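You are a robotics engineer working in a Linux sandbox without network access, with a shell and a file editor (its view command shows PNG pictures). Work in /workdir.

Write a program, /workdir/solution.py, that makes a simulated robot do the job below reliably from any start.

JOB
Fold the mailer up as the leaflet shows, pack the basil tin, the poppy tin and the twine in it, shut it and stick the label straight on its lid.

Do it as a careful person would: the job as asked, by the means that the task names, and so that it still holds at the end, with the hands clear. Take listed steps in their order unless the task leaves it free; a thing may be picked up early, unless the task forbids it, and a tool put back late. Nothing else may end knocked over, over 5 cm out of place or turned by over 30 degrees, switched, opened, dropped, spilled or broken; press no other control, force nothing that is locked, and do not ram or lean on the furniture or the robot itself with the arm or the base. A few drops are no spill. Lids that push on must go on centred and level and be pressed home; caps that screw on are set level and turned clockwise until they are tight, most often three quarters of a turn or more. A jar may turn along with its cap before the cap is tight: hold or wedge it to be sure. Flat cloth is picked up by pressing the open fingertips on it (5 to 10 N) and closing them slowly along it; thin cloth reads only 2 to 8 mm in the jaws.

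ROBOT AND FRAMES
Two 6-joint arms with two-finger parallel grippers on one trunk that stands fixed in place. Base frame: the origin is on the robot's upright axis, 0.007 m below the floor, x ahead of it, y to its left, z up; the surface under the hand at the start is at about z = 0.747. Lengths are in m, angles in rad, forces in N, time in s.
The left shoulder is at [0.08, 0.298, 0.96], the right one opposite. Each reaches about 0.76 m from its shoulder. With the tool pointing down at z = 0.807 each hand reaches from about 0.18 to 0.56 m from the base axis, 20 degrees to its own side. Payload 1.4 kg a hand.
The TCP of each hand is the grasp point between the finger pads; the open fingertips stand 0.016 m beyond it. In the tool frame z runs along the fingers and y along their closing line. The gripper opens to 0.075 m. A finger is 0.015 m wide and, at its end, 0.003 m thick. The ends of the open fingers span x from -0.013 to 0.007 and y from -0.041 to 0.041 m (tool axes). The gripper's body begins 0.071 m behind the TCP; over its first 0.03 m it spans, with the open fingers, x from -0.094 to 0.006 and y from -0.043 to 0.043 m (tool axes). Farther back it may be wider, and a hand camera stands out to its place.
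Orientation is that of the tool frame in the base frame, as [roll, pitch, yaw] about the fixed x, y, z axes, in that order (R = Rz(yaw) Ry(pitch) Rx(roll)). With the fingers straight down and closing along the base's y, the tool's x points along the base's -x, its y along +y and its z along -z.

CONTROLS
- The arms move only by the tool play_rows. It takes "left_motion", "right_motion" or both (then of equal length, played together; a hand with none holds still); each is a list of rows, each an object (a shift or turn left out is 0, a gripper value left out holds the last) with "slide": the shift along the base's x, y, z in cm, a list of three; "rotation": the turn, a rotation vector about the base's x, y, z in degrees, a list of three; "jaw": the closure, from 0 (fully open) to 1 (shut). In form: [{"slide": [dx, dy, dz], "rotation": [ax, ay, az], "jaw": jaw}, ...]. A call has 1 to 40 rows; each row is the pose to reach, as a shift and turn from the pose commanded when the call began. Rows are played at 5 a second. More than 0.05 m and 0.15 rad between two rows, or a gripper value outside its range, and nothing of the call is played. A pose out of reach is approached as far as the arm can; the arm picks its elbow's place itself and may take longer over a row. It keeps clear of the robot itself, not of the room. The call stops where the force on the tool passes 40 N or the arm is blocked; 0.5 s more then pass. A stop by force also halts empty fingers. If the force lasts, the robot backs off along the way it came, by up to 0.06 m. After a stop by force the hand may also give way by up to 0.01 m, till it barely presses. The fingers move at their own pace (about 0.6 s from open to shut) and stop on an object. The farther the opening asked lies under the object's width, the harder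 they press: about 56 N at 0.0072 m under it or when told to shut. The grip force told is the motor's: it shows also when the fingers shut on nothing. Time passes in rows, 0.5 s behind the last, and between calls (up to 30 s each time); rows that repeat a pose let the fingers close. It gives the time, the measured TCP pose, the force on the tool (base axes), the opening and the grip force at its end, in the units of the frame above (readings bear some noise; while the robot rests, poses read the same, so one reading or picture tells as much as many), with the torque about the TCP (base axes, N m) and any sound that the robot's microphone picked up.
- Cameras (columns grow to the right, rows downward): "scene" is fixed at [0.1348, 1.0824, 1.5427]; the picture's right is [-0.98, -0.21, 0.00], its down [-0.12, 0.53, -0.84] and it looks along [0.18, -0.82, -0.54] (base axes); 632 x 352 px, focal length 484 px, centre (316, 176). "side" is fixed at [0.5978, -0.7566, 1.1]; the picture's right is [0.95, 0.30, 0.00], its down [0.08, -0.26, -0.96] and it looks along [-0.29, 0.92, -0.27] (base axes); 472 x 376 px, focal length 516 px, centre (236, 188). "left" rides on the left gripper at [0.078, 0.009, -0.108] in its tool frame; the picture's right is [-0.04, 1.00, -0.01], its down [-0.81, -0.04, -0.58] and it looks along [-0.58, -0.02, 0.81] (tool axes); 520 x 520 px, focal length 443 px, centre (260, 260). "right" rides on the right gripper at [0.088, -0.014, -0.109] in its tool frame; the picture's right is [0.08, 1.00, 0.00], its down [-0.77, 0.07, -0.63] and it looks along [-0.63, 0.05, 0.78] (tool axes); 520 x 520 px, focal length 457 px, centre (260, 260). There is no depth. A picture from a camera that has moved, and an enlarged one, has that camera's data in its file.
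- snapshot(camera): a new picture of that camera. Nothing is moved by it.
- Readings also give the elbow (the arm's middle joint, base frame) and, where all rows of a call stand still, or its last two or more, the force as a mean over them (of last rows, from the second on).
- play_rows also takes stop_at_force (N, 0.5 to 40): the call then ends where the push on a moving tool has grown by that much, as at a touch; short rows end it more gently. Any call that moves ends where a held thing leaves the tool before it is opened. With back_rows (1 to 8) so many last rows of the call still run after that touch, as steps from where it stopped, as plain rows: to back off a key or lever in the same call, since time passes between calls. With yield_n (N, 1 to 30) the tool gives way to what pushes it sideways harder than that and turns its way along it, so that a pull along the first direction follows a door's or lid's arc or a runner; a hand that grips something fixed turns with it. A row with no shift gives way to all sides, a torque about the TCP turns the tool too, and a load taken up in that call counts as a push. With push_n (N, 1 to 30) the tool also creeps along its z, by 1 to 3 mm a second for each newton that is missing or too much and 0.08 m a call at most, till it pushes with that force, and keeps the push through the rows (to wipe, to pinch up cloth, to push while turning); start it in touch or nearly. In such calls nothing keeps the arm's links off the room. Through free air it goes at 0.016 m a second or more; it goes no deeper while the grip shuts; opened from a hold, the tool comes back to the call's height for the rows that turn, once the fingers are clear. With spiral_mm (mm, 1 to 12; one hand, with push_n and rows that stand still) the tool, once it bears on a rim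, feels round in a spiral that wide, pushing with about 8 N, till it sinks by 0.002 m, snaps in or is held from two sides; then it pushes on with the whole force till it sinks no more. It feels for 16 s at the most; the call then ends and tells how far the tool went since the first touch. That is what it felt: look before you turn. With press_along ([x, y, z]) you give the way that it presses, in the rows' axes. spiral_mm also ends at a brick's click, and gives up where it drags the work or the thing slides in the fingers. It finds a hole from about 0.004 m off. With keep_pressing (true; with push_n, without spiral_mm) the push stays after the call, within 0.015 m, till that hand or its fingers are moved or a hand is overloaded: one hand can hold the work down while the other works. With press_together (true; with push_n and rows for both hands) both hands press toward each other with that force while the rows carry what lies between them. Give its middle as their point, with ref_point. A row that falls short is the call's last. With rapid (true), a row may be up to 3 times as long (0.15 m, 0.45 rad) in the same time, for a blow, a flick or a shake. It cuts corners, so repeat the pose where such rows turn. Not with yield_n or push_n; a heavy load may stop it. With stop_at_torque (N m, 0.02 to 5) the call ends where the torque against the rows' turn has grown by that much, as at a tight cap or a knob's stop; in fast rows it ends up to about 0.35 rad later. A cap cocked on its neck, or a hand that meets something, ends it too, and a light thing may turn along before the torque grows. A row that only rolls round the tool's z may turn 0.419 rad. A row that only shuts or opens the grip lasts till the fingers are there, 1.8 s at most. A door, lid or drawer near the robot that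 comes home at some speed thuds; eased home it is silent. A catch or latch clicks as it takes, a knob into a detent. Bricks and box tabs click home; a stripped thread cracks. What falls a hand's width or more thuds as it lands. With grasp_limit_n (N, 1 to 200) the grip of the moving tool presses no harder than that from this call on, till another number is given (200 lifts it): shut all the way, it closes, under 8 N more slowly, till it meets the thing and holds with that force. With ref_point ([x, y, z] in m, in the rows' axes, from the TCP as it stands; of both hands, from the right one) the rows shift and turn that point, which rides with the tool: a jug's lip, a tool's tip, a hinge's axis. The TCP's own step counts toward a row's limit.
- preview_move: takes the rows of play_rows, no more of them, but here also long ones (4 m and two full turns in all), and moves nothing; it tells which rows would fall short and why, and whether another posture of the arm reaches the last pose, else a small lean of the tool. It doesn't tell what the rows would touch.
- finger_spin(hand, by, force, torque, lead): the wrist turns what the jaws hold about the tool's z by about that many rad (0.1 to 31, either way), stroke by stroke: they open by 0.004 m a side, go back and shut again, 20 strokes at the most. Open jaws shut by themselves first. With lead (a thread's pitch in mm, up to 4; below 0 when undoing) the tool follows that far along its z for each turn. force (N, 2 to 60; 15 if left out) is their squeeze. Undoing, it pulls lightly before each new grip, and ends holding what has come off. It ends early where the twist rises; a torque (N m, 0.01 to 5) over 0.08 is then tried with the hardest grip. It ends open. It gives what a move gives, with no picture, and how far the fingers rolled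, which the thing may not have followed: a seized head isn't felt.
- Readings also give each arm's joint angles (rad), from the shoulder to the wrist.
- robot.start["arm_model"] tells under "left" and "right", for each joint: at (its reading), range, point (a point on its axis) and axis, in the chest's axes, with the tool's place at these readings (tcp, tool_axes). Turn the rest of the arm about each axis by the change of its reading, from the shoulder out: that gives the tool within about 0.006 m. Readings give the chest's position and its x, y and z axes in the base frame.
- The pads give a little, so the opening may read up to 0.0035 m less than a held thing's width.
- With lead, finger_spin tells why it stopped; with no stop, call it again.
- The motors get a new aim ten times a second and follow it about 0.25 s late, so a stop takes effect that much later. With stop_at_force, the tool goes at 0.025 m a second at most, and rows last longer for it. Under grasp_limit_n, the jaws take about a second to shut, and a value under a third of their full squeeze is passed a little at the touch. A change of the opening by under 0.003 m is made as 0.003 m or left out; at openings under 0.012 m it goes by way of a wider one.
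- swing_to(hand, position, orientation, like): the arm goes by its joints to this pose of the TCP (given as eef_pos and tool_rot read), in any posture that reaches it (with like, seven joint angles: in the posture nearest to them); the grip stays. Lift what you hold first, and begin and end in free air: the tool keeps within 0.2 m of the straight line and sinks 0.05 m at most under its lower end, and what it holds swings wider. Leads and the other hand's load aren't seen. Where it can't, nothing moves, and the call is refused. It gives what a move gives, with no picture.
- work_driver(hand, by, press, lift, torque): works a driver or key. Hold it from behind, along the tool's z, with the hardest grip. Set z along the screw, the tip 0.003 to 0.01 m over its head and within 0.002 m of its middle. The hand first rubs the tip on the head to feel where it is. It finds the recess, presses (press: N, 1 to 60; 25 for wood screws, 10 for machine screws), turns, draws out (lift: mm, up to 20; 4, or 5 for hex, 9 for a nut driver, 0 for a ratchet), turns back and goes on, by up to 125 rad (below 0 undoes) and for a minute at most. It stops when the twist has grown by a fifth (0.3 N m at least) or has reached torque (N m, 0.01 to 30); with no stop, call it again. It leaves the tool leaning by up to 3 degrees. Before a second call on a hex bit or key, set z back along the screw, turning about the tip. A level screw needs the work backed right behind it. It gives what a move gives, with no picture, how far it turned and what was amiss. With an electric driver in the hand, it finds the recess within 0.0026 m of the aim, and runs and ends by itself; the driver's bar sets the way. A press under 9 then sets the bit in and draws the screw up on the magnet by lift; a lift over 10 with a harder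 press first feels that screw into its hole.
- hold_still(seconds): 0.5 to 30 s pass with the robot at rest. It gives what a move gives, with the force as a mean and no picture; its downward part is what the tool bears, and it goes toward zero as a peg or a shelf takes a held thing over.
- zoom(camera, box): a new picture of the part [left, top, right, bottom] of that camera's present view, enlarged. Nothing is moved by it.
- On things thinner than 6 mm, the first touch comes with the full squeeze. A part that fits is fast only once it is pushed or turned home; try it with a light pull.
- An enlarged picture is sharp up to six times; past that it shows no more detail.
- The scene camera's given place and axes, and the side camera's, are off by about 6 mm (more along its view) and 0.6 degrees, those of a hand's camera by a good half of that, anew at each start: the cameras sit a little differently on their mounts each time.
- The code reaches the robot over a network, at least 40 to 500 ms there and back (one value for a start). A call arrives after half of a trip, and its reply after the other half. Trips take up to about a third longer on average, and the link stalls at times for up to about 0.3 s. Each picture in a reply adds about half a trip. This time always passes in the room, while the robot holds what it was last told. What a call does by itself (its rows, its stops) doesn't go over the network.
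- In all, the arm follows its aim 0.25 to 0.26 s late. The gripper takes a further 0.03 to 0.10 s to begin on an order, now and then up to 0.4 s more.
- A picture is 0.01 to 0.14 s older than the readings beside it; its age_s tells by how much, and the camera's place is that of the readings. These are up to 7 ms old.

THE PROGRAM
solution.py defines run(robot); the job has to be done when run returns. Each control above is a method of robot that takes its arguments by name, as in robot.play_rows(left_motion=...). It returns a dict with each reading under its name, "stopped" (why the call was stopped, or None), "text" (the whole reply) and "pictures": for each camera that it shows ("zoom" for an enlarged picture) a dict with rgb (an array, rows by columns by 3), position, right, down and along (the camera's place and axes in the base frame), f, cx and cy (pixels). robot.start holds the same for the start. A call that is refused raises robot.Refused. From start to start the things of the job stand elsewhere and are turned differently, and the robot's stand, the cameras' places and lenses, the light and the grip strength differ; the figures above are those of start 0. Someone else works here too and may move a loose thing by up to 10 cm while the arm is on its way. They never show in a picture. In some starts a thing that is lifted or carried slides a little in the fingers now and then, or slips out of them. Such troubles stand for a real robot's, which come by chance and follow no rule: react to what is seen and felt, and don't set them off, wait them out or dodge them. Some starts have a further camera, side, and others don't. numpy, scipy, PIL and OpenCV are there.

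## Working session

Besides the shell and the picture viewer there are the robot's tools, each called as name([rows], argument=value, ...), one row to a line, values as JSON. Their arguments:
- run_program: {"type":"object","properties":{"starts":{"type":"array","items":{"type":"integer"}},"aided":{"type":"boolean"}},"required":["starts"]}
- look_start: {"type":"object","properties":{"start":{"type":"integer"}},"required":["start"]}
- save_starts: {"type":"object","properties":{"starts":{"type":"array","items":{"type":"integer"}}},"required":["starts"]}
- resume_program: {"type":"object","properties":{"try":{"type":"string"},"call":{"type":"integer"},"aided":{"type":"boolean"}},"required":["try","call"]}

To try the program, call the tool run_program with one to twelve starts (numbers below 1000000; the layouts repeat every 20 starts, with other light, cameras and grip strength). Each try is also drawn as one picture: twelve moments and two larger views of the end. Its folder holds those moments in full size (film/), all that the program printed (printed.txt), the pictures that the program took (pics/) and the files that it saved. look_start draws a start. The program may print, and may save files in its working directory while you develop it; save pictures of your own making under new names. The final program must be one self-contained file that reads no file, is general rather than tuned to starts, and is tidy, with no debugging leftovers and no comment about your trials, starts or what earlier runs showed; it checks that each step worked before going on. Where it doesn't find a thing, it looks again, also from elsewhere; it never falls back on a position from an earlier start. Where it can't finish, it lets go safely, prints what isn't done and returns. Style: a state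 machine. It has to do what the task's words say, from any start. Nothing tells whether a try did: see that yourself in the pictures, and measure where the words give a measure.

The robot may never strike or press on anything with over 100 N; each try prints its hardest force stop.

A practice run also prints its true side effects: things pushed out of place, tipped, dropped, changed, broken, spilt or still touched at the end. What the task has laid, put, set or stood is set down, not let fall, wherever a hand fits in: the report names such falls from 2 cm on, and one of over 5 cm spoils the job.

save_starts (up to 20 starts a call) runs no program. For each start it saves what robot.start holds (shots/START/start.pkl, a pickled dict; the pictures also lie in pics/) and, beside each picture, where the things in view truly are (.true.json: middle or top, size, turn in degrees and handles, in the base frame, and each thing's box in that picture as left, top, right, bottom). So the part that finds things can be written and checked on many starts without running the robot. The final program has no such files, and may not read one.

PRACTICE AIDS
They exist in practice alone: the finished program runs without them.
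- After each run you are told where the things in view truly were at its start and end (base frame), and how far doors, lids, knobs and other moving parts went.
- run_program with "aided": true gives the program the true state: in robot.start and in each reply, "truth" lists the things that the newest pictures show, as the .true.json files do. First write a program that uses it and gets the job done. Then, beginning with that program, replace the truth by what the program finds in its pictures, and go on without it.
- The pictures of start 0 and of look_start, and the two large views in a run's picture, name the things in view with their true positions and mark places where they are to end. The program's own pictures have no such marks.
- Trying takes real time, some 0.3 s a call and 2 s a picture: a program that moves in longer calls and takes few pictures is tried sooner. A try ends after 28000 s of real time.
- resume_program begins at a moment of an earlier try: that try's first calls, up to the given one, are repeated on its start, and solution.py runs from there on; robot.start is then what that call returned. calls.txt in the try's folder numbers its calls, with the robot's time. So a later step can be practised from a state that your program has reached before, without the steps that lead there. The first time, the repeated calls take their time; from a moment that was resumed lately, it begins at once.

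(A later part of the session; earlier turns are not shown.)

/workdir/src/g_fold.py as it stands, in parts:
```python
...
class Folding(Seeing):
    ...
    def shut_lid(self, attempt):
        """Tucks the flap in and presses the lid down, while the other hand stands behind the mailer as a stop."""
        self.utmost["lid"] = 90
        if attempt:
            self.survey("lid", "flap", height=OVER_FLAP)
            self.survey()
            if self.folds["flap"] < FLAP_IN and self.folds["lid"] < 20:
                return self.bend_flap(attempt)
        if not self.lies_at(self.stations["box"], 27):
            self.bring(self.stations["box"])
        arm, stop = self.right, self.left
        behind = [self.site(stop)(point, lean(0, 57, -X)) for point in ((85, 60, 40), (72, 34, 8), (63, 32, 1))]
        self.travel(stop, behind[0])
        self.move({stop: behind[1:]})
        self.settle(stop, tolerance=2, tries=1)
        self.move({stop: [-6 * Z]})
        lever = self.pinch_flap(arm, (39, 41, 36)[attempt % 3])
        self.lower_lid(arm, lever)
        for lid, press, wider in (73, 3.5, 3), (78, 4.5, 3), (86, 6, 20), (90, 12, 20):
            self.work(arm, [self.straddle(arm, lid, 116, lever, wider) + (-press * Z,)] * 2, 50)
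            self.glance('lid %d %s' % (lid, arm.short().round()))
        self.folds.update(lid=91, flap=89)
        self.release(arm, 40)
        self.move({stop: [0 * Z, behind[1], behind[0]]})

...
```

resume_program(try="099_start234", call=677, aided=true)

```text
start 234: the program ran to its end; ended at 1497 s after 90 calls; force stops 0; side effects: none; picture: runs/105_start234/film.png
truly, at the start (base frame, m): mailer middle [0.384, 0.048, 0.733], turned -81.0 degrees; basil tin middle [0.427, 0.345, 0.74], turned -116.0 degrees; mailer inside top [0.388, 0.049, 0.734], turned -81.0 degrees; poppy tin middle [0.471, 0.236, 0.74], turned 139.0 degrees; twine middle [0.628, 0.292, 0.741], turned 84.0 degrees; label middle [0.534, -0.232, 0.806], turned -71.0 degrees; mailer left inner wall middle [0.354, 0.238, 0.733], turned to 0.0 degrees (shut 90.0, open 0.0); mailer front wall middle [0.303, 0.035, 0.733], turned to 0.0 degrees (shut 90.0, open 0.0); mailer left wall top middle [0.358, 0.208, 0.733], turned to 0.0 degrees (shut 90.0, open 0.0); mailer left outer wall middle [0.363, 0.178, 0.733], turned to -0.0 degrees (shut 90.0, open 0.0); mailer left front ear middle [0.285, 0.158, 0.733], turned to -0.0 degrees (shut 90.0, open 0.0); mailer right front ear middle [0.324, -0.086, 0.733], turned to -0.0 degrees (shut 90.0, open 0.0); mailer left back ear middle [0.444, 0.183, 0.733], turned to 0.0 degrees (shut 90.0, open 0.0); mailer right outer wall middle [0.404, -0.081, 0.733], turned to -0.0 degrees (shut 90.0, open 0.0); mailer right wall top middle [0.409, -0.112, 0.733], turned to 0.0 degrees (shut 90.0, open 0.0); mailer right inner wall middle [0.413, -0.142, 0.733], turned to 0.0 degrees (shut 90.0, open 0.0)
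truly, at the end (base frame, m): basil tin middle [0.403, -0.048, 0.743], turned -130.0 degrees; label middle [0.534, -0.232, 0.806], turned -71.0 degrees; mailer left wall top middle [0.393, 0.106, 0.789], turned to 79.9 degrees (shut 90.0, open 0.0); mailer right wall top middle [0.401, -0.095, 0.788], turned to 83.2 degrees (shut 90.0, open 0.0); mailer left outer wall middle [0.393, 0.109, 0.761], turned to 89.6 degrees (shut 90.0, open 0.0); mailer left lid wing middle [0.394, 0.093, 0.766], turned to 103.3 degrees (shut 90.0, open 0.0); mailer left inner wall middle [0.393, 0.102, 0.762], turned to 99.2 degrees (shut 90.0, open 0.0); mailer right lid wing middle [0.401, -0.085, 0.766], turned to 93.7 degrees (shut 90.0, open 0.0); mailer right outer wall middle [0.401, -0.098, 0.761], turned to 89.5 degrees (shut 90.0, open 0.0); mailer right inner wall middle [0.401, -0.091, 0.762], turned to 96.0 degrees (shut 90.0, open 0.0); mailer lid middle [0.397, 0.006, 0.786], turned to 91.0 degrees (shut 90.0, open 0.0); mailer front wall middle [0.343, 0.004, 0.76], turned to 89.2 degrees (shut 90.0, open 0.0); mailer tuck flap middle [0.346, 0.004, 0.76], turned to 88.5 degrees (shut 90.0, open 0.0); mailer back wall middle [0.45, 0.008, 0.761], turned to 91.3 degrees (shut 90.0, open 0.0); label feeder middle [0.572, -0.219, 0.769], turned -71.0 degrees
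truly, parts that move: mailer left inner wall turns from 90 (shut) to 0 (open) degrees: 0 at the start, 0 to 99.3 on the way, 99.2 at the end; mailer front wall turns from 90 (shut) to 0 (open) degrees: 0 at the start, 0 to 89.5 on the way, 89.2 at the end; mailer left wall top turns from 90 (shut) to 0 (open) degrees: 0 at the start, 0 to 79.9 on the way, 79.9 at the end; mailer left outer wall turns from 90 (shut) to 0 (open) degrees: -0 at the start, -0 to 89.6 on the way, 89.6 at the end; mailer left front ear turns from 90 (shut) to 0 (open) degrees: -0 at the start, -0 to -0 on the way, -0 at the end; mailer right front ear turns from 90 (shut) to 0 (open) degrees: -0 at the start, -0 to 89.5 on the way, 89.5 at the end; mailer left back ear turns from 90 (shut) to 0 (open) degrees: 0 at the start, 0 to 89.5 on the way, 89.5 at the end; mailer right outer wall turns from 90 (shut) to 0 (open) degrees: -0 at the start, -0 to 89.5 on the way, 89.5 at the end
FLAP SHUT HOME
```

```bash
cd /workdir; cat runs/105_start234/trace.txt | cut -c1-150
```

```text
FLAP #0 call 677 t 0
    lid gap 2.2
  fit [687] 0.95 moved 8 -2 -0.3  | err 1.2 0.8 0.4 
    left wing 45:2.9/-4 90:2.0/1 135:2.6/1
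    wing gap 6.1
   flap 100 B90 L2 F79 finger [ 35. -26.  -5.] d [ 1. -3.]
   flap 118 B90 L2 F104 finger [ 34. -26.  -6.] d [ 1. -3.]
   flap 135 B90 L1 F125 finger [ 33. -25.  -6.] d [ 1. -3.]
   flap 150 B90 L-0 F139 finger [ 37. -24.  -6.] d [ 3. -5.]
   flap 158 B90 L0 F144 finger [ 37. -24.  -5.] d [ 3. -5.]
   flap 160 B90 L-0 F144 finger [ 37. -24.  -5.] d [ 5. -5.]
    flap 18:5.8/-7 50:4.9/-7 80:4.0/4 100:4.2/10 118:5.4/5 135:6.2/-0 150:6.2/-2 158:5.3/-2 160:4.1/-2 95:0.6/-5
  fit [722] 0.96 moved 9 -5 2.3 Fl=79 LW=103 | err 3.2 1.2 0.1 
  fit [727] 0.95 moved -1 -0 -0.1  | err 2.7 0.8 0.1 
SHUT #0 call 727 t 1442
   pushed [ 4.  2. -3.] B91 L8 F116 finger [31. 10. -6.] d [-3. -1.]
   pinched 41.4 of 43.5 9.1 N [ 5.  2. -3.] B91 L8 F116 finger [30.  9. -5.] d [-2. -0.]
   lid 25 [ 2.  1. -7.] 40.7 B91 L22 F116 finger [30. 10. -5.] d [-4. -0.]
   lid 45 [ 2. -1. -7.] 39.6 B91 L42 F116 finger [30. 10. -6.] d [1. 1.]
  [746] ['stopped in row 6 (right hand): the held thing left the tool']
  [747] ['stopped (right hand): the held thing left the tool']
   lid 62 [ 4. -2.  0.] 36.4 B91 L68 F115 finger [23. 12. -3.] d [3. 1.]
   lid 70 [ 3. -1.  2.] 36.4 B91 L76 F115 finger [23. 11. -2.] d [3. 1.]
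   lid 73 [-4. -1. -4.] B91 L68 F108 finger [31. 11. -4.] d [3. 1.]
   lid 78 [-7. -1. -0.] B91 L77 F100 finger [11. 10. -3.] d [3. 2.]
   lid 86 [-10.   2.   2.] B91 L88 F92 finger [  4.  10. -15.] d [-0. -1.]
   lid 90 [-10.   4.   2.] B91 L91 F88 finger [  4.   8. -15.] d [-1. -1.]
  fit [767] 0.97 moved 1 -1 0.6 L=94 | err 1.9 0.8 -0.1 
HOME #0 call 767 t 1496
```

```bash
cd /workdir; sed -i 's/(39, 41, 36)\[attempt/(41, 43, 37)[attempt/' src/g_fold.py; mkdir -p old/v10; cp src/* old/v10/; timeout 500 python3 tools/dry.py 16 8 2>&1 | tail -12 | cut -c1-200; E=push ./mk "GLANCE='FLAP flap 160|SHUT (pi|lid 70)'; TRIES={}"
```

```text
The label lies 0 mm and 0 degrees from its place.
16 320,70,5 390,95,-9 350,155,4 388,185,-9 361,90,-3 383,90,-6 395,110,-8 385,105,0 b[525 490] t[420 520] p[490 580] b[396  59] p[396 151] t[374 105] BACKl~5 LEFT_EARSl~14 CLEAR3 LIFT2
     LIFT/hold ease=3 | LABEL/stick_label r:twine=-5
The label lies 0 mm and 0 degrees from its place.
8 320,35,5 390,50,3 350,155,6 368,160,0 368,50,0 404,25,0 398,175,0 385,10,0 b[525 490] p[420 520] t[490 580] b[396 -36] p[396  56] t[374  10] BACKl~3 LEFT_EARSl~3 CLEAR3 LIFT2
     LABEL/stick_label r:twine=-7
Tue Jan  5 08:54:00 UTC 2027
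```

run_program(starts=[251,252,253,256,258,261,263,264,265,266,267,268], aided=true)

```text
start 251: the program ran to its end; ended at 1787 s after 882 calls; force stops 0; side effects: none; picture: runs/106_start251/film.png
truly, at the start (base frame, m): mailer middle [0.361, -0.058, 0.743], turned -74.0 degrees; basil tin middle [0.692, 0.145, 0.751], turned -6.0 degrees; mailer inside top [0.365, -0.057, 0.744], turned -74.0 degrees; poppy tin middle [0.63, 0.215, 0.751], turned 133.0 degrees; twine middle [0.678, 0.315, 0.751], turned 63.0 degrees; label middle [0.569, -0.436, 0.816], turned -69.0 degrees; mailer right front ear middle [0.319, -0.2, 0.743], turned to -0.0 degrees (shut 90.0, open 0.0); mailer right outer wall middle [0.398, -0.184, 0.743], turned to -0.0 degrees (shut 90.0, open 0.0); mailer right wall top middle [0.406, -0.214, 0.743], turned to 0.0 degrees (shut 90.0, open 0.0); mailer right inner wall middle [0.415, -0.243, 0.743], turned to 0.0 degrees (shut 90.0, open 0.0); mailer front wall middle [0.283, -0.081, 0.743], turned to -0.0 degrees (shut 90.0, open 0.0); mailer right back ear middle [0.472, -0.154, 0.743], turned to 0.0 degrees (shut 90.0, open 0.0); mailer back wall middle [0.439, -0.035, 0.743], turned to -0.0 degrees (shut 90.0, open 0.0); mailer right lid wing middle [0.548, -0.12, 0.743], turned to 0.0 degrees (shut 90.0, open 0.0); mailer lid middle [0.516, -0.013, 0.743], turned to -0.0 degrees (shut 90.0, open 0.0); mailer left front ear middle [0.249, 0.037, 0.743], turned to -0.0 degrees (shut 90.0, open 0.0)
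truly, at the end (base frame, m): mailer middle [0.398, -0.017, 0.743], turned -85.0 degrees; basil tin middle [0.411, -0.07, 0.754], turned -9.0 degrees; mailer inside top [0.401, -0.017, 0.744], turned -85.0 degrees; poppy tin middle [0.405, 0.029, 0.754], turned 138.0 degrees; twine middle [0.383, -0.019, 0.754], turned 65.0 degrees; label middle [0.4, -0.036, 0.798], turned -84.0 degrees; mailer right wall top middle [0.406, -0.117, 0.798], turned to 84.6 degrees (shut 90.0, open 0.0); mailer right front ear middle [0.375, -0.12, 0.769], turned to 89.5 degrees (shut 90.0, open 0.0); mailer right outer wall middle [0.406, -0.121, 0.771], turned to 89.5 degrees (shut 90.0, open 0.0); mailer right inner wall middle [0.405, -0.114, 0.772], turned to 95.2 degrees (shut 90.0, open 0.0); mailer right lid wing middle [0.405, -0.108, 0.776], turned to 92.8 degrees (shut 90.0, open 0.0); label feeder middle [0.607, -0.422, 0.779], turned -69.0 degrees; mailer right back ear middle [0.435, -0.115, 0.769], turned to 89.5 degrees (shut 90.0, open 0.0)
truly, parts that move: mailer right front ear turns from 90 (shut) to 0 (open) degrees: -0 at the start, -77.6 to 145.9 on the way, 89.5 at the end; mailer right outer wall turns from 90 (shut) to 0 (open) degrees: -0 at the start, -0 to 90.5 on the way, 89.5 at the end; mailer right wall top turns from 90 (shut) to 0 (open) degrees: 0 at the start, -0.3 to 99.6 on the way, 84.6 at the end; mailer right inner wall turns from 90 (shut) to 0 (open) degrees: 0 at the start, 0 to 110.7 on the way, 95.2 at the end; mailer front wall turns from 90 (shut) to 0 (open) degrees: -0 at the start, -0 to 160.9 on the way, 89.3 at the end; mailer right back ear turns from 90 (shut) to 0 (open) degrees: 0 at the start, -3 to 155.6 on the way, 89.5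 at the end; mailer back wall turns from 90 (shut) to 0 (open) degrees: -0 at the start, -0 to 91.4 on the way, 91.1 at the end; mailer right lid wing turns from 90 (shut) to 0 (open) degrees: 0 at the start, 0 to 172 on the way, 92.8 at the end
The label lies 2 mm and 1 degrees from its place.
label at [  0.8 -18.7  55. ] 1.5
FIND CLEAR2 SQUARE LIFT2 FRONT BACK RIGHT_EARS LEFT_EARS LEFT_SIDE RIGHT_SIDE4 BASIL POPPY TWINE WING FLAP SHUT HOME LABEL RUB

start 252: the program ran to its end; ended at 1585 s after 779 calls; force stops 0; side effects: none; picture: runs/106_start252/film.png
truly, at the start (base frame, m): mailer middle [0.28, -0.038, 0.741], turned -94.0 degrees; basil tin middle [0.48, 0.193, 0.748], turned -18.0 degrees; mailer inside top [0.284, -0.038, 0.742], turned -94.0 degrees; poppy tin middle [0.599, 0.181, 0.748], turned -43.0 degrees; twine middle [0.672, 0.34, 0.749], turned -25.0 degrees; label middle [0.513, -0.249, 0.814], turned -114.0 degrees; mailer right back ear middle [0.351, -0.167, 0.741], turned to 0.0 degrees (shut 90.0, open 0.0); mailer right outer wall middle [0.27, -0.169, 0.741], turned to -0.0 degrees (shut 90.0, open 0.0); mailer back wall middle [0.361, -0.044, 0.741], turned to -0.0 degrees (shut 90.0, open 0.0); mailer left inner wall middle [0.293, 0.154, 0.741], turned to 0.0 degrees (shut 90.0, open 0.0); mailer right wall top middle [0.268, -0.199, 0.741], turned to 0.0 degrees (shut 90.0, open 0.0); mailer left wall top middle [0.291, 0.123, 0.741], turned to 0.0 degrees (shut 90.0, open 0.0); mailer right inner wall middle [0.266, -0.23, 0.741], turned to 0.0 degrees (shut 90.0, open 0.0); mailer right front ear middle [0.191, -0.156, 0.741], turned to -0.0 degrees (shut 90.0, open 0.0); mailer right lid wing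 middle [0.434, -0.161, 0.741], turned to 0.0 degrees (shut 90.0, open 0.0); mailer left back ear middle [0.369, 0.079, 0.741], turned to 0.0 degrees (shut 90.0, open 0.0)
truly, at the end (base frame, m): mailer middle [0.392, -0.012, 0.741], turned -87.0 degrees; basil tin middle [0.402, -0.06, 0.751], turned -16.0 degrees; mailer inside top [0.396, -0.011, 0.742], turned -87.0 degrees; poppy tin middle [0.401, 0.041, 0.751], turned -37.0 degrees; twine middle [0.377, -0.011, 0.752], turned -23.0 degrees; label middle [0.392, -0.033, 0.795], turned -88.0 degrees; mailer left wall top middle [0.386, 0.088, 0.796], turned to 80.4 degrees (shut 90.0, open 0.0); mailer left front ear middle [0.355, 0.087, 0.767], turned to 89.5 degrees (shut 90.0, open 0.0); mailer left outer wall middle [0.386, 0.092, 0.768], turned to 89.6 degrees (shut 90.0, open 0.0); mailer left lid wing middle [0.387, 0.076, 0.774], turned to 102.7 degrees (shut 90.0, open 0.0); mailer left inner wall middle [0.386, 0.085, 0.77], turned to 98.8 degrees (shut 90.0, open 0.0); mailer left back ear middle [0.416, 0.09, 0.766], turned to 89.5 degrees (shut 90.0, open 0.0); mailer front wall middle [0.338, -0.015, 0.768], turned to 89.3 degrees (shut 90.0, open 0.0); mailer tuck flap middle [0.341, -0.015, 0.767], turned to 88.3 degrees (shut 90.0, open 0.0); mailer lid middle [0.392, -0.012, 0.793], turned to 91.2 degrees (shut 90.0, open 0.0); mailer back wall middle [0.445, -0.009, 0.768], turned to 91.2 degrees (shut 90.0, open 0.0)
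truly, parts that move: mailer right back ear turns from 90 (shut) to 0 (open) degrees: 0 at the start, -3.5 to 153.8 on the way, 89.5 at the end; mailer right outer wall turns from 90 (shut) to 0 (open) degrees: -0 at the start, -0.1 to 90.5 on the way, 89.5 at the end; mailer back wall turns from 90 (shut) to 0 (open) degrees: -0 at the start, -0 to 91.4 on the way, 91.2 at the end; mailer left inner wall turns from 90 (shut) to 0 (open) degrees: 0 at the start, 0 to 104.9 on the way, 98.8 at the end; mailer right wall top turns from 90 (shut) to 0 (open) degrees: 0 at the start, -0.3 to 99.1 on the way, 89.1 at the end; mailer left wall top turns from 90 (shut) to 0 (open) degrees: 0 at the start, -0.1 to 96.8 on the way, 80.4 at the end; mailer right inner wall turns from 90 (shut) to 0 (open) degrees: 0 at the start, 0 to 109.2 on the way, 90.1 at the end; mailer right front ear turns from 90 (shut) to 0 (open) degrees: -0 at the start, -77.6 to 141.6 on the way, 89.5 at the end
The label lies 4 mm and 1 degrees from its place.
label at [ -1.1 -21.2  54.4] -1.3
FIND CLEAR2 SQUARE LIFT2 FRONT BACK RIGHT_EARS LEFT_EARS LEFT_SIDE RIGHT_SIDE BASIL POPPY TWINE2 WING FLAP SHUT HOME LABEL RUB

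start 253: the program ran to its end; ended at 1596 s after 802 calls; force stops 0; side effects: none; picture: runs/106_start253/film.png
truly, at the start (base frame, m): mailer middle [0.29, -0.156, 0.741], turned -113.0 degrees; basil tin middle [0.364, 0.215, 0.748], turned 39.0 degrees; mailer inside top [0.293, -0.157, 0.742], turned -113.0 degrees; poppy tin middle [0.584, 0.275, 0.748], turned 104.0 degrees; twine middle [0.55, 0.153, 0.75], turned 116.0 degrees; label middle [0.545, -0.482, 0.814], turned -95.0 degrees; mailer back wall middle [0.365, -0.188, 0.741], turned to -0.0 degrees (shut 90.0, open 0.0); mailer front wall middle [0.215, -0.123, 0.741], turned to -0.0 degrees (shut 90.0, open 0.0); mailer left outer wall middle [0.342, -0.036, 0.741], turned to -0.0 degrees (shut 90.0, open 0.0); mailer left back ear middle [0.412, -0.074, 0.741], turned to 0.0 degrees (shut 90.0, open 0.0); mailer left front ear middle [0.265, -0.011, 0.741], turned to -0.0 degrees (shut 90.0, open 0.0); mailer left wall top middle [0.354, -0.007, 0.741], turned to 0.0 degrees (shut 90.0, open 0.0); mailer right outer wall middle [0.238, -0.276, 0.741], turned to -0.0 degrees (shut 90.0, open 0.0); mailer lid middle [0.438, -0.22, 0.741], turned to -0.0 degrees (shut 90.0, open 0.0); mailer right back ear middle [0.314, -0.301, 0.741], turned to 0.0 degrees (shut 90.0, open 0.0); mailer right front ear middle [0.167, -0.237, 0.741], turned to -0.0 degrees (shut 90.0, open 0.0)
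truly, at the end (base frame, m): mailer middle [0.387, -0.021, 0.741], turned -86.0 degrees; basil tin middle [0.396, -0.066, 0.751], turned 28.0 degrees; mailer inside top [0.391, -0.021, 0.742], turned -86.0 degrees; poppy tin middle [0.395, 0.035, 0.751], turned 107.0 degrees; twine middle [0.372, -0.02, 0.753], turned 117.0 degrees; label middle [0.389, -0.039, 0.795], turned -87.0 degrees; mailer right wall top middle [0.394, -0.121, 0.795], turned to 92.5 degrees (shut 90.0, open 0.0); mailer right outer wall middle [0.394, -0.125, 0.768], turned to 89.5 degrees (shut 90.0, open 0.0); mailer right inner wall middle [0.394, -0.117, 0.768], turned to 86.8 degrees (shut 90.0, open 0.0); mailer right lid wing middle [0.394, -0.112, 0.773], turned to 93.1 degrees (shut 90.0, open 0.0); label feeder middle [0.586, -0.486, 0.777], turned -95.0 degrees; mailer right back ear middle [0.424, -0.119, 0.766], turned to 89.5 degrees (shut 90.0, open 0.0)
truly, parts that move: mailer back wall turns from 90 (shut) to 0 (open) degrees: -0 at the start, -0 to 91.4 on the way, 91.1 at the end; mailer front wall turns from 90 (shut) to 0 (open) degrees: -0 at the start, -0 to 160.8 on the way, 89.3 at the end; mailer left outer wall turns from 90 (shut) to 0 (open) degrees: -0 at the start, -0.1 to 92.3 on the way, 89.6 at the end; mailer left back ear turns from 90 (shut) to 0 (open) degrees: 0 at the start, -6.3 to 155.1 on the way, 89.5 at the end; mailer left front ear turns from 90 (shut) to 0 (open) degrees: -0 at the start, -77.5 to 146.8 on the way, 89.5 at the end; mailer left wall top turns from 90 (shut) to 0 (open) degrees: 0 at the start, 0 to 97.3 on the way, 80.4 at the end; mailer right outer wall turns from 90 (shut) to 0 (open) degrees: -0 at the start, -0 to 90.5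 on the way, 89.5 at the end; mailer lid turns from 90 (shut) to 0 (open) degrees: -0 at the start, -2.8 to 91.5 on the way, 91.5 at the end
Trouble in folding the lid's left wing and its flap in: the fingers missed the left wing
The label lies 2 mm and 1 degrees from its place.
label at [  0.7 -17.9  54.6] -1.0
FIND CLEAR3 SQUARE LIFT2 FRONT BACK RIGHT_EARS LEFT_EARS LEFT_SIDE RIGHT_SIDE BASIL POPPY TWINE WING FLAP2 SHUT HOME LABEL RUB

start 256: the program ran to its end; ended at 1753 s after 843 calls; force stops 0; side effects: none; picture: runs/106_start256/film.png
truly, at the start (base frame, m): mailer middle [0.346, 0.18, 0.742], turned -94.0 degrees; basil tin middle [0.514, 0.418, 0.749], turned -172.0 degrees; mailer inside top [0.35, 0.18, 0.743], turned -94.0 degrees; poppy tin middle [0.342, 0.429, 0.749], turned -162.0 degrees; twine middle [0.35, 0.486, 0.751], turned -178.0 degrees; label middle [0.477, -0.143, 0.816], turned -106.0 degrees; mailer right front ear middle [0.257, 0.063, 0.742], turned to -0.0 degrees (shut 90.0, open 0.0); mailer right outer wall middle [0.336, 0.05, 0.742], turned to -0.0 degrees (shut 90.0, open 0.0); mailer right wall top middle [0.334, 0.019, 0.742], turned to 0.0 degrees (shut 90.0, open 0.0); mailer right inner wall middle [0.332, -0.011, 0.742], turned to 0.0 degrees (shut 90.0, open 0.0); mailer left inner wall middle [0.36, 0.372, 0.742], turned to 0.0 degrees (shut 90.0, open 0.0); mailer left wall top middle [0.358, 0.342, 0.742], turned to 0.0 degrees (shut 90.0, open 0.0); mailer front wall middle [0.265, 0.186, 0.742], turned to -0.0 degrees (shut 90.0, open 0.0); mailer left front ear middle [0.275, 0.309, 0.742], turned to -0.0 degrees (shut 90.0, open 0.0); mailer right back ear middle [0.417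, 0.051, 0.742], turned to 0.0 degrees (shut 90.0, open 0.0); mailer left outer wall middle [0.355, 0.311, 0.742], turned to -0.0 degrees (shut 90.0, open 0.0)
truly, at the end (base frame, m): mailer middle [0.378, 0.099, 0.742], turned -85.0 degrees; basil tin middle [0.396, 0.054, 0.752], turned -138.0 degrees; mailer inside top [0.382, 0.099, 0.743], turned -85.0 degrees; poppy tin middle [0.386, 0.145, 0.752], turned 143.0 degrees; twine middle [0.368, 0.097, 0.754], turned -175.0 degrees; label middle [0.379, 0.078, 0.796], turned -85.0 degrees; mailer left wall top middle [0.37, 0.199, 0.798], turned to 81.7 degrees (shut 90.0, open 0.0); mailer left front ear middle [0.339, 0.196, 0.768], turned to 89.5 degrees (shut 90.0, open 0.0); mailer front wall middle [0.324, 0.094, 0.769], turned to 89.2 degrees (shut 90.0, open 0.0); mailer lid middle [0.379, 0.099, 0.795], turned to 91.3 degrees (shut 90.0, open 0.0); mailer tuck flap middle [0.327, 0.094, 0.768], turned to 88.2 degrees (shut 90.0, open 0.0); mailer left lid wing middle [0.371, 0.186, 0.775], turned to 103.3 degrees (shut 90.0, open 0.0); mailer left inner wall middle [0.37, 0.195, 0.771], turned to 97.4 degrees (shut 90.0, open 0.0); mailer left outer wall middle [0.369, 0.202, 0.77], turned to 89.5 degrees (shut 90.0, open 0.0); mailer left back ear middle [0.399, 0.201, 0.768], turned to 89.5 degrees (shut 90.0, open 0.0); mailer right wall top middle [0.387, -0.001, 0.798], turned to 81.3 degrees (shut 90.0, open 0.0)
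truly, parts that move: mailer right front ear turns from 90 (shut) to 0 (open) degrees: -0 at the start, -54.8 to 144.2 on the way, 89.5 at the end; mailer right outer wall turns from 90 (shut) to 0 (open) degrees: -0 at the start, -0.1 to 90.4 on the way, 89.6 at the end; mailer right wall top turns from 90 (shut) to 0 (open) degrees: 0 at the start, -0.3 to 98.5 on the way, 81.3 at the end; mailer right inner wall turns from 90 (shut) to 0 (open) degrees: 0 at the start, -0.1 to 107.4 on the way, 97.8 at the end; mailer left inner wall turns from 90 (shut) to 0 (open) degrees: 0 at the start, 0 to 106.9 on the way, 97.4 at the end; mailer left wall top turns from 90 (shut) to 0 (open) degrees: 0 at the start, -0.1 to 87.5 on the way, 81.7 at the end; mailer front wall turns from 90 (shut) to 0 (open) degrees: -0 at the start, -0 to 154.6 on the way, 89.2 at the end; mailer left front ear turns from 90 (shut) to 0 (open) degrees: -0 at the start, -54.8 to 152.7 on the way, 89.5 at the end
The label lies 2 mm and 0 degrees from its place.
label at [ -1.1 -20.8  53.9] -0.0
FIND CLEAR3 SQUARE LIFT6 FRONT BACK RIGHT_EARS LEFT_EARS LEFT_SIDE RIGHT_SIDE BASIL POPPY TWINE WING FLAP SHUT HOME LABEL RUB

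start 258: the program ran to its end; ended at 1586 s after 772 calls; force stops 0; side effects: none; picture: runs/106_start258/film.png
truly, at the start (base frame, m): mailer middle [0.336, -0.006, 0.745], turned -105.0 degrees; basil tin middle [0.616, 0.108, 0.752], turned 25.0 degrees; mailer inside top [0.34, -0.007, 0.746], turned -105.0 degrees; poppy tin middle [0.483, 0.222, 0.752], turned 69.0 degrees; twine middle [0.652, 0.164, 0.753], turned -14.0 degrees; label middle [0.52, -0.342, 0.819], turned -91.0 degrees; mailer left inner wall middle [0.385, 0.179, 0.745], turned to 0.0 degrees (shut 90.0, open 0.0); mailer left wall top middle [0.377, 0.15, 0.745], turned to 0.0 degrees (shut 90.0, open 0.0); mailer right outer wall middle [0.302, -0.133, 0.745], turned to -0.0 degrees (shut 90.0, open 0.0); mailer left outer wall middle [0.369, 0.12, 0.745], turned to -0.0 degrees (shut 90.0, open 0.0); mailer right wall top middle [0.295, -0.163, 0.745], turned to 0.0 degrees (shut 90.0, open 0.0); mailer left front ear middle [0.29, 0.133, 0.745], turned to -0.0 degrees (shut 90.0, open 0.0); mailer right back ear middle [0.382, -0.146, 0.745], turned to 0.0 degrees (shut 90.0, open 0.0); mailer right front ear middle [0.227, -0.105, 0.745], turned to -0.0 degrees (shut 90.0, open 0.0); mailer right inner wall middle [0.287, -0.192, 0.745], turned to 0.0 degrees (shut 90.0, open 0.0); mailer back wall middle [0.415, -0.027, 0.745], turned to -0.0 degrees (shut 90.0, open 0.0)
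truly, at the end (base frame, m): mailer middle [0.396, -0.016, 0.745], turned -86.0 degrees; basil tin middle [0.414, -0.06, 0.755], turned 8.0 degrees; mailer inside top [0.4, -0.016, 0.746], turned -86.0 degrees; poppy tin middle [0.406, 0.032, 0.755], turned 69.0 degrees; twine middle [0.386, -0.017, 0.756], turned -15.0 degrees; label middle [0.397, -0.035, 0.8], turned -86.0 degrees; mailer right wall top middle [0.402, -0.116, 0.8], turned to 82.5 degrees (shut 90.0, open 0.0); mailer right front ear middle [0.372, -0.118, 0.771], turned to 89.5 degrees (shut 90.0, open 0.0); mailer right lid wing middle [0.402, -0.107, 0.778], turned to 94.1 degrees (shut 90.0, open 0.0); mailer right outer wall middle [0.403, -0.12, 0.773], turned to 89.5 degrees (shut 90.0, open 0.0); mailer right inner wall middle [0.402, -0.113, 0.774], turned to 96.7 degrees (shut 90.0, open 0.0); mailer front wall middle [0.342, -0.02, 0.772], turned to 89.3 degrees (shut 90.0, open 0.0); mailer tuck flap middle [0.345, -0.02, 0.771], turned to 88.3 degrees (shut 90.0, open 0.0); mailer lid middle [0.396, -0.016, 0.798], turned to 91.2 degrees (shut 90.0, open 0.0); mailer right back ear middle [0.432, -0.114, 0.771], turned to 89.5 degrees (shut 90.0, open 0.0); mailer back wall middle [0.449, -0.013, 0.773], turned to 91.2 degrees (shut 90.0, open 0.0)
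truly, parts that move: mailer left inner wall turns from 90 (shut) to 0 (open) degrees: 0 at the start, 0 to 110.6 on the way, 98.7 at the end; mailer left wall top turns from 90 (shut) to 0 (open) degrees: 0 at the start, -0.1 to 98.2 on the way, 80.4 at the end; mailer right outer wall turns from 90 (shut) to 0 (open) degrees: -0 at the start, -0 to 90.5 on the way, 89.5 at the end; mailer left outer wall turns from 90 (shut) to 0 (open) degrees: -0 at the start, -0.1 to 91.9 on the way, 89.6 at the end; mailer right wall top turns from 90 (shut) to 0 (open) degrees: 0 at the start, -0.3 to 99.6 on the way, 82.5 at the end; mailer left front ear turns from 90 (shut) to 0 (open) degrees: -0 at the start, -77.4 to 151.7 on the way, 89.5 at the end; mailer right back ear turns from 90 (shut) to 0 (open) degrees: 0 at the start, -3.6 to 152.3 on the way, 89.5 at the end; mailer right front ear turns from 90 (shut) to 0 (open) degrees: -0 at the start, -77.4 to 142.7 on the way, 89.5 at the end
The label lies 3 mm and 1 degrees from its place.
label at [ -0.1 -18.8  55. ] 0.3
FIND CLEAR3 SQUARE LIFT2 FRONT BACK RIGHT_EARS LEFT_EARS LEFT_SIDE RIGHT_SIDE BASIL POPPY TWINE WING FLAP SHUT HOME LABEL RUB

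start 261: the program ran to its end; ended at 1821 s after 860 calls; force stops 1, the hardest at 40 N; side effects: none; picture: runs/106_start261/film.png
truly, at the start (base frame, m): mailer middle [0.393, 0.017, 0.745], turned -107.0 degrees; basil tin middle [0.491, 0.324, 0.753], turned 137.0 degrees; mailer inside top [0.397, 0.015, 0.746], turned -107.0 degrees; poppy tin middle [0.601, 0.297, 0.753], turned -107.0 degrees; twine middle [0.254, 0.337, 0.753], turned 67.0 degrees; label middle [0.474, -0.239, 0.818], turned -109.0 degrees; mailer left front ear middle [0.353, 0.158, 0.745], turned to -0.0 degrees (shut 90.0, open 0.0); mailer left inner wall middle [0.45, 0.2, 0.745], turned to 0.0 degrees (shut 90.0, open 0.0); mailer left wall top middle [0.441, 0.171, 0.745], turned to 0.0 degrees (shut 90.0, open 0.0); mailer left outer wall middle [0.432, 0.142, 0.745], turned to -0.0 degrees (shut 90.0, open 0.0); mailer front wall middle [0.315, 0.041, 0.745], turned to -0.0 degrees (shut 90.0, open 0.0); mailer right inner wall middle [0.336, -0.167, 0.745], turned to 0.0 degrees (shut 90.0, open 0.0); label feeder middle [0.512, -0.252, 0.781], turned -109.0 degrees; mailer left back ear middle [0.506, 0.111, 0.745], turned to 0.0 degrees (shut 90.0, open 0.0); mailer right wall top middle [0.345, -0.138, 0.745], turned to 0.0 degrees (shut 90.0, open 0.0); mailer right outer wall middle [0.354, -0.109, 0.745], turned to -0.0 degrees (shut 90.0, open 0.0)
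truly, at the end (base frame, m): mailer middle [0.383, 0.005, 0.745], turned -89.0 degrees; basil tin middle [0.395, -0.043, 0.756], turned 91.0 degrees; mailer inside top [0.387, 0.005, 0.746], turned -89.0 degrees; poppy tin middle [0.398, 0.049, 0.756], turned -104.0 degrees; twine middle [0.372, 0.004, 0.756], turned 70.0 degrees; label middle [0.382, -0.015, 0.799], turned -89.0 degrees; mailer left wall top middle [0.382, 0.105, 0.8], turned to 80.2 degrees (shut 90.0, open 0.0); mailer left front ear middle [0.351, 0.104, 0.771], turned to 89.5 degrees (shut 90.0, open 0.0); mailer left lid wing middle [0.382, 0.092, 0.778], turned to 103.3 degrees (shut 90.0, open 0.0); mailer left outer wall middle [0.382, 0.108, 0.772], turned to 89.6 degrees (shut 90.0, open 0.0); mailer left inner wall middle [0.382, 0.101, 0.774], turned to 98.9 degrees (shut 90.0, open 0.0); mailer left back ear middle [0.411, 0.105, 0.77], turned to 89.5 degrees (shut 90.0, open 0.0); mailer front wall middle [0.329, 0.004, 0.772], turned to 89.3 degrees (shut 90.0, open 0.0); mailer tuck flap middle [0.332, 0.004, 0.771], turned to 88.3 degrees (shut 90.0, open 0.0); mailer lid middle [0.384, 0.005, 0.798], turned to 91.2 degrees (shut 90.0, open 0.0); mailer back wall middle [0.436, 0.005, 0.772], turned to 91.1 degrees (shut 90.0, open 0.0)
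truly, parts that move: mailer left front ear turns from 90 (shut) to 0 (open) degrees: -0 at the start, -63.6 to 154 on the way, 89.5 at the end; mailer left inner wall turns from 90 (shut) to 0 (open) degrees: 0 at the start, 0 to 108.5 on the way, 98.9 at the end; mailer left wall top turns from 90 (shut) to 0 (open) degrees: 0 at the start, -0.1 to 81.5 on the way, 80.2 at the end; mailer left outer wall turns from 90 (shut) to 0 (open) degrees: -0 at the start, -0.7 to 93.3 on the way, 89.6 at the end; mailer front wall turns from 90 (shut) to 0 (open) degrees: -0 at the start, -0 to 157.3 on the way, 89.3 at the end; mailer right inner wall turns from 90 (shut) to 0 (open) degrees: 0 at the start, -1.8 to 105.1 on the way, 98.7 at the end; mailer left back ear turns from 90 (shut) to 0 (open) degrees: 0 at the start, -4.8 to 156.3 on the way, 89.5 at the end; mailer right wall top turns from 90 (shut) to 0 (open) degrees: 0 at the start, -1.9 to 98.8 on the way, 80.5 at the end
Trouble in raising the front wall: a move was stopped: stopped in row 4 (left hand): the force on the tool passed its limit at 40 N (the readings are from after the stop); the commanded pose is now the measured one
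The label lies 3 mm and 0 degrees from its place.
label at [ -1.4 -19.6  54.4] 0.2
FIND CLEAR3 SQUARE LIFT3 FRONT2 BACK RIGHT_EARS LEFT_EARS LEFT_SIDE RIGHT_SIDE BASIL POPPY TWINE WING FLAP SHUT HOME LABEL RUB

start 263: the program ran to its end; ended at 1550 s after 789 calls; force stops 0; side effects: none; picture: runs/106_start263/film.png
truly, at the start (base frame, m): mailer middle [0.465, -0.16, 0.736], turned -87.0 degrees; basil tin middle [0.578, 0.253, 0.744], turned -86.0 degrees; mailer inside top [0.469, -0.16, 0.737], turned -87.0 degrees; poppy tin middle [0.679, 0.151, 0.744], turned 71.0 degrees; twine middle [0.607, 0.117, 0.745], turned -59.0 degrees; label middle [0.678, -0.401, 0.809], turned -87.0 degrees; mailer right front ear middle [0.393, -0.288, 0.736], turned to -0.0 degrees (shut 90.0, open 0.0); mailer right inner wall middle [0.477, -0.352, 0.736], turned to 0.0 degrees (shut 90.0, open 0.0); mailer right wall top middle [0.475, -0.322, 0.736], turned to 0.0 degrees (shut 90.0, open 0.0); mailer right outer wall middle [0.473, -0.291, 0.736], turned to -0.0 degrees (shut 90.0, open 0.0); mailer front wall middle [0.384, -0.165, 0.736], turned to -0.0 degrees (shut 90.0, open 0.0); mailer right back ear middle [0.553, -0.279, 0.736], turned to 0.0 degrees (shut 90.0, open 0.0)
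truly, at the end (base frame, m): mailer middle [0.387, -0.012, 0.736], turned -87.0 degrees; basil tin middle [0.401, -0.059, 0.747], turned -116.0 degrees; mailer inside top [0.391, -0.011, 0.737], turned -87.0 degrees; poppy tin middle [0.394, 0.038, 0.747], turned 61.0 degrees; twine middle [0.377, -0.012, 0.748], turned -60.0 degrees; label middle [0.388, -0.031, 0.79], turned -87.0 degrees; mailer right wall top middle [0.392, -0.112, 0.791], turned to 82.3 degrees (shut 90.0, open 0.0); mailer right front ear middle [0.362, -0.113, 0.762], turned to 89.5 degrees (shut 90.0, open 0.0); mailer right outer wall middle [0.392, -0.115, 0.764], turned to 89.5 degrees (shut 90.0, open 0.0); mailer right inner wall middle [0.392, -0.108, 0.765], turned to 96.9 degrees (shut 90.0, open 0.0); mailer right lid wing middle [0.392, -0.103, 0.769], turned to 91.6 degrees (shut 90.0, open 0.0); mailer left wall top middle [0.382, 0.088, 0.791], turned to 80.4 degrees (shut 90.0, open 0.0); mailer right back ear middle [0.422, -0.11, 0.761], turned to 89.5 degrees (shut 90.0, open 0.0); mailer left front ear middle [0.352, 0.087, 0.762], turned to 89.5 degrees (shut 90.0, open 0.0); mailer left outer wall middle [0.382, 0.092, 0.764], turned to 89.6 degrees (shut 90.0, open 0.0); mailer left inner wall middle [0.382, 0.085, 0.765], turned to 98.7 degrees (shut 90.0, open 0.0)
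truly, parts that move: mailer right front ear turns from 90 (shut) to 0 (open) degrees: -0 at the start, -77.1 to 143.7 on the way, 89.5 at the end; mailer right inner wall turns from 90 (shut) to 0 (open) degrees: 0 at the start, 0 to 107.6 on the way, 96.9 at the end; mailer right wall top turns from 90 (shut) to 0 (open) degrees: 0 at the start, -0.3 to 99.5 on the way, 82.3 at the end; mailer right outer wall turns from 90 (shut) to 0 (open) degrees: -0 at the start, -0 to 90.5 on the way, 89.5 at the end; mailer front wall turns from 90 (shut) to 0 (open) degrees: -0 at the start, -0 to 160.7 on the way, 89.3 at the end; mailer right back ear turns from 90 (shut) to 0 (open) degrees: 0 at the start, -2.1 to 151.9 on the way, 89.5 at the end; mailer back wall turns from 90 (shut) to 0 (open) degrees: -0 at the start, -0 to 110.4 on the way, 91.2 at the end; mailer right lid wing turns from 90 (shut) to 0 (open) degrees: 0 at the start, 0 to 172 on the way, 91.6 at the end
Trouble in making room beside the blank: the twine has moved
The label lies 3 mm and 0 degrees from its place.
label at [ -0.1 -19.4  54.2] 0.1
FIND CLEAR4 SQUARE LIFT2 FRONT BACK RIGHT_EARS LEFT_EARS LEFT_SIDE RIGHT_SIDE BASIL POPPY TWINE WING FLAP SHUT HOME LABEL RUB

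start 264: the program ran to its end; ended at 1466 s after 689 calls; force stops 0; side effects: none; picture: runs/106_start264/film.png
truly, at the start (base frame, m): mailer middle [0.316, 0.078, 0.742], turned -110.0 degrees; basil tin middle [0.489, 0.293, 0.75], turned -170.0 degrees; mailer inside top [0.32, 0.076, 0.743], turned -110.0 degrees; poppy tin middle [0.461, 0.413, 0.75], turned -127.0 degrees; twine middle [0.321, 0.371, 0.75], turned -172.0 degrees; label middle [0.594, -0.246, 0.815], turned -115.0 degrees; mailer right outer wall middle [0.271, -0.045, 0.742], turned to -0.0 degrees (shut 90.0, open 0.0); mailer right front ear middle [0.198, -0.011, 0.742], turned to -0.0 degrees (shut 90.0, open 0.0); mailer right wall top middle [0.26, -0.074, 0.742], turned to 0.0 degrees (shut 90.0, open 0.0); mailer front wall middle [0.24, 0.106, 0.742], turned to -0.0 degrees (shut 90.0, open 0.0); mailer right back ear middle [0.349, -0.066, 0.742], turned to 0.0 degrees (shut 90.0, open 0.0); mailer right inner wall middle [0.25, -0.103, 0.742], turned to 0.0 degrees (shut 90.0, open 0.0); mailer back wall middle [0.393, 0.05, 0.742], turned to -0.0 degrees (shut 90.0, open 0.0); mailer left front ear middle [0.283, 0.221, 0.742], turned to -0.0 degrees (shut 90.0, open 0.0); mailer right lid wing middle [0.43, -0.083, 0.742], turned to 0.0 degrees (shut 90.0, open 0.0); mailer left inner wall middle [0.382, 0.258, 0.742], turned to 0.0 degrees (shut 90.0, open 0.0)
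truly, at the end (base frame, m): mailer middle [0.398, 0.001, 0.742], turned -89.0 degrees; basil tin middle [0.411, -0.049, 0.753], turned 174.0 degrees; mailer inside top [0.402, 0.001, 0.743], turned -89.0 degrees; poppy tin middle [0.412, 0.051, 0.753], turned -113.0 degrees; twine middle [0.388, -0.001, 0.753], turned -129.0 degrees; label middle [0.398, -0.021, 0.796], turned -90.0 degrees; mailer left wall top middle [0.395, 0.101, 0.797], turned to 80.6 degrees (shut 90.0, open 0.0); mailer left front ear middle [0.365, 0.1, 0.768], turned to 89.5 degrees (shut 90.0, open 0.0); mailer left outer wall middle [0.395, 0.104, 0.769], turned to 89.6 degrees (shut 90.0, open 0.0); mailer left inner wall middle [0.395, 0.097, 0.771], turned to 98.5 degrees (shut 90.0, open 0.0); mailer left lid wing middle [0.396, 0.088, 0.775], turned to 103.3 degrees (shut 90.0, open 0.0); mailer left back ear middle [0.425, 0.102, 0.767], turned to 89.5 degrees (shut 90.0, open 0.0)
truly, parts that move: mailer right outer wall turns from 90 (shut) to 0 (open) degrees: -0 at the start, -0 to 90.4 on the way, 89.6 at the end; mailer right front ear turns from 90 (shut) to 0 (open) degrees: -0 at the start, -76.3 to 144.5 on the way, 89.5 at the end; mailer right wall top turns from 90 (shut) to 0 (open) degrees: 0 at the start, -0.3 to 99.3 on the way, 80.5 at the end; mailer front wall turns from 90 (shut) to 0 (open) degrees: -0 at the start, -0 to 160.5 on the way, 89.3 at the end; mailer right back ear turns from 90 (shut) to 0 (open) degrees: 0 at the start, -3 to 150.3 on the way, 89.5 at the end; mailer right inner wall turns from 90 (shut) to 0 (open) degrees: 0 at the start, 0 to 110.9 on the way, 98.7 at the end; mailer back wall turns from 90 (shut) to 0 (open) degrees: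 -0 at the start, -0 to 91.4 on the way, 91.2 at the end; mailer left front ear turns from 90 (shut) to 0 (open) degrees: -0 at the start, -76.3 to 150.1 on the way, 89.5 at the end
The label lies 4 mm and 1 degrees from its place.
label at [ -0.4 -21.8  54.4] -1.5
FIND CLEAR SQUARE LIFT2 FRONT BACK RIGHT_EARS LEFT_EARS LEFT_SIDE RIGHT_SIDE BASIL POPPY TWINE WING FLAP SHUT HOME LABEL RUB

start 265: the program ran to its end; ended at 1451 s after 726 calls; force stops 0; side effects: none; picture: runs/106_start265/film.png
truly, at the start (base frame, m): mailer middle [0.347, -0.016, 0.74], turned -98.0 degrees; basil tin middle [0.513, 0.257, 0.747], turned -92.0 degrees; mailer inside top [0.351, -0.017, 0.741], turned -98.0 degrees; poppy tin middle [0.556, 0.124, 0.747], turned -176.0 degrees; twine middle [0.555, 0.344, 0.748], turned -14.0 degrees; label middle [0.518, -0.299, 0.813], turned -118.0 degrees; mailer front wall middle [0.267, -0.005, 0.74], turned to -0.0 degrees (shut 90.0, open 0.0); mailer right front ear middle [0.251, -0.128, 0.74], turned to -0.0 degrees (shut 90.0, open 0.0); mailer right outer wall middle [0.329, -0.146, 0.74], turned to -0.0 degrees (shut 90.0, open 0.0); mailer right wall top middle [0.325, -0.177, 0.74], turned to 0.0 degrees (shut 90.0, open 0.0); mailer right inner wall middle [0.321, -0.207, 0.74], turned to 0.0 degrees (shut 90.0, open 0.0); mailer right back ear middle [0.409, -0.15, 0.74], turned to 0.0 degrees (shut 90.0, open 0.0); mailer back wall middle [0.428, -0.028, 0.74], turned to -0.0 degrees (shut 90.0, open 0.0); mailer left front ear middle [0.285, 0.117, 0.74], turned to -0.0 degrees (shut 90.0, open 0.0); mailer left outer wall middle [0.365, 0.113, 0.74], turned to -0.0 degrees (shut 90.0, open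 0.0); mailer left wall top middle [0.369, 0.144, 0.74], turned to 0.0 degrees (shut 90.0, open 0.0)
truly, at the end (base frame, m): mailer middle [0.399, -0.03, 0.74], turned -90.0 degrees; basil tin middle [0.413, -0.077, 0.75], turned -112.0 degrees; mailer inside top [0.403, -0.03, 0.741], turned -90.0 degrees; poppy tin middle [0.417, 0.015, 0.75], turned 169.0 degrees; twine middle [0.391, -0.03, 0.751], turned -16.0 degrees; label middle [0.4, -0.05, 0.794], turned -91.0 degrees; mailer left wall top middle [0.4, 0.07, 0.795], turned to 81.8 degrees (shut 90.0, open 0.0); mailer left front ear middle [0.369, 0.07, 0.766], turned to 89.5 degrees (shut 90.0, open 0.0); mailer left outer wall middle [0.4, 0.073, 0.767], turned to 89.5 degrees (shut 90.0, open 0.0); mailer left inner wall middle [0.4, 0.066, 0.769], turned to 97.4 degrees (shut 90.0, open 0.0)
truly, parts that move: mailer front wall turns from 90 (shut) to 0 (open) degrees: -0 at the start, -0 to 160.7 on the way, 89.4 at the end; mailer right front ear turns from 90 (shut) to 0 (open) degrees: -0 at the start, -76.7 to 145 on the way, 89.5 at the end; mailer right outer wall turns from 90 (shut) to 0 (open) degrees: -0 at the start, -0.2 to 90.5 on the way, 89.6 at the end; mailer right wall top turns from 90 (shut) to 0 (open) degrees: 0 at the start, -0.3 to 99.3 on the way, 80.6 at the end; mailer right inner wall turns from 90 (shut) to 0 (open) degrees: 0 at the start, 0 to 105.1 on the way, 98.6 at the end; mailer right back ear turns from 90 (shut) to 0 (open) degrees: 0 at the start, -1.4 to 153.4 on the way, 89.5 at the end; mailer back wall turns from 90 (shut) to 0 (open) degrees: -0 at the start, -0 to 108.8 on the way, 91 at the end; mailer left front ear turns from 90 (shut) to 0 (open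) degrees: -0 at the start, -76.7 to 145 on the way, 89.5 at the end
The label lies 2 mm and 0 degrees from its place.
label at [  1.1 -19.7  54.3] -0.5
FIND CLEAR2 SQUARE LIFT2 FRONT BACK RIGHT_EARS LEFT_EARS LEFT_SIDE RIGHT_SIDE BASIL POPPY TWINE WING FLAP SHUT HOME LABEL RUB

start 266: the program ran to its end; ended at 1639 s after 732 calls; force stops 0; side effects: none; picture: runs/106_start266/film.png
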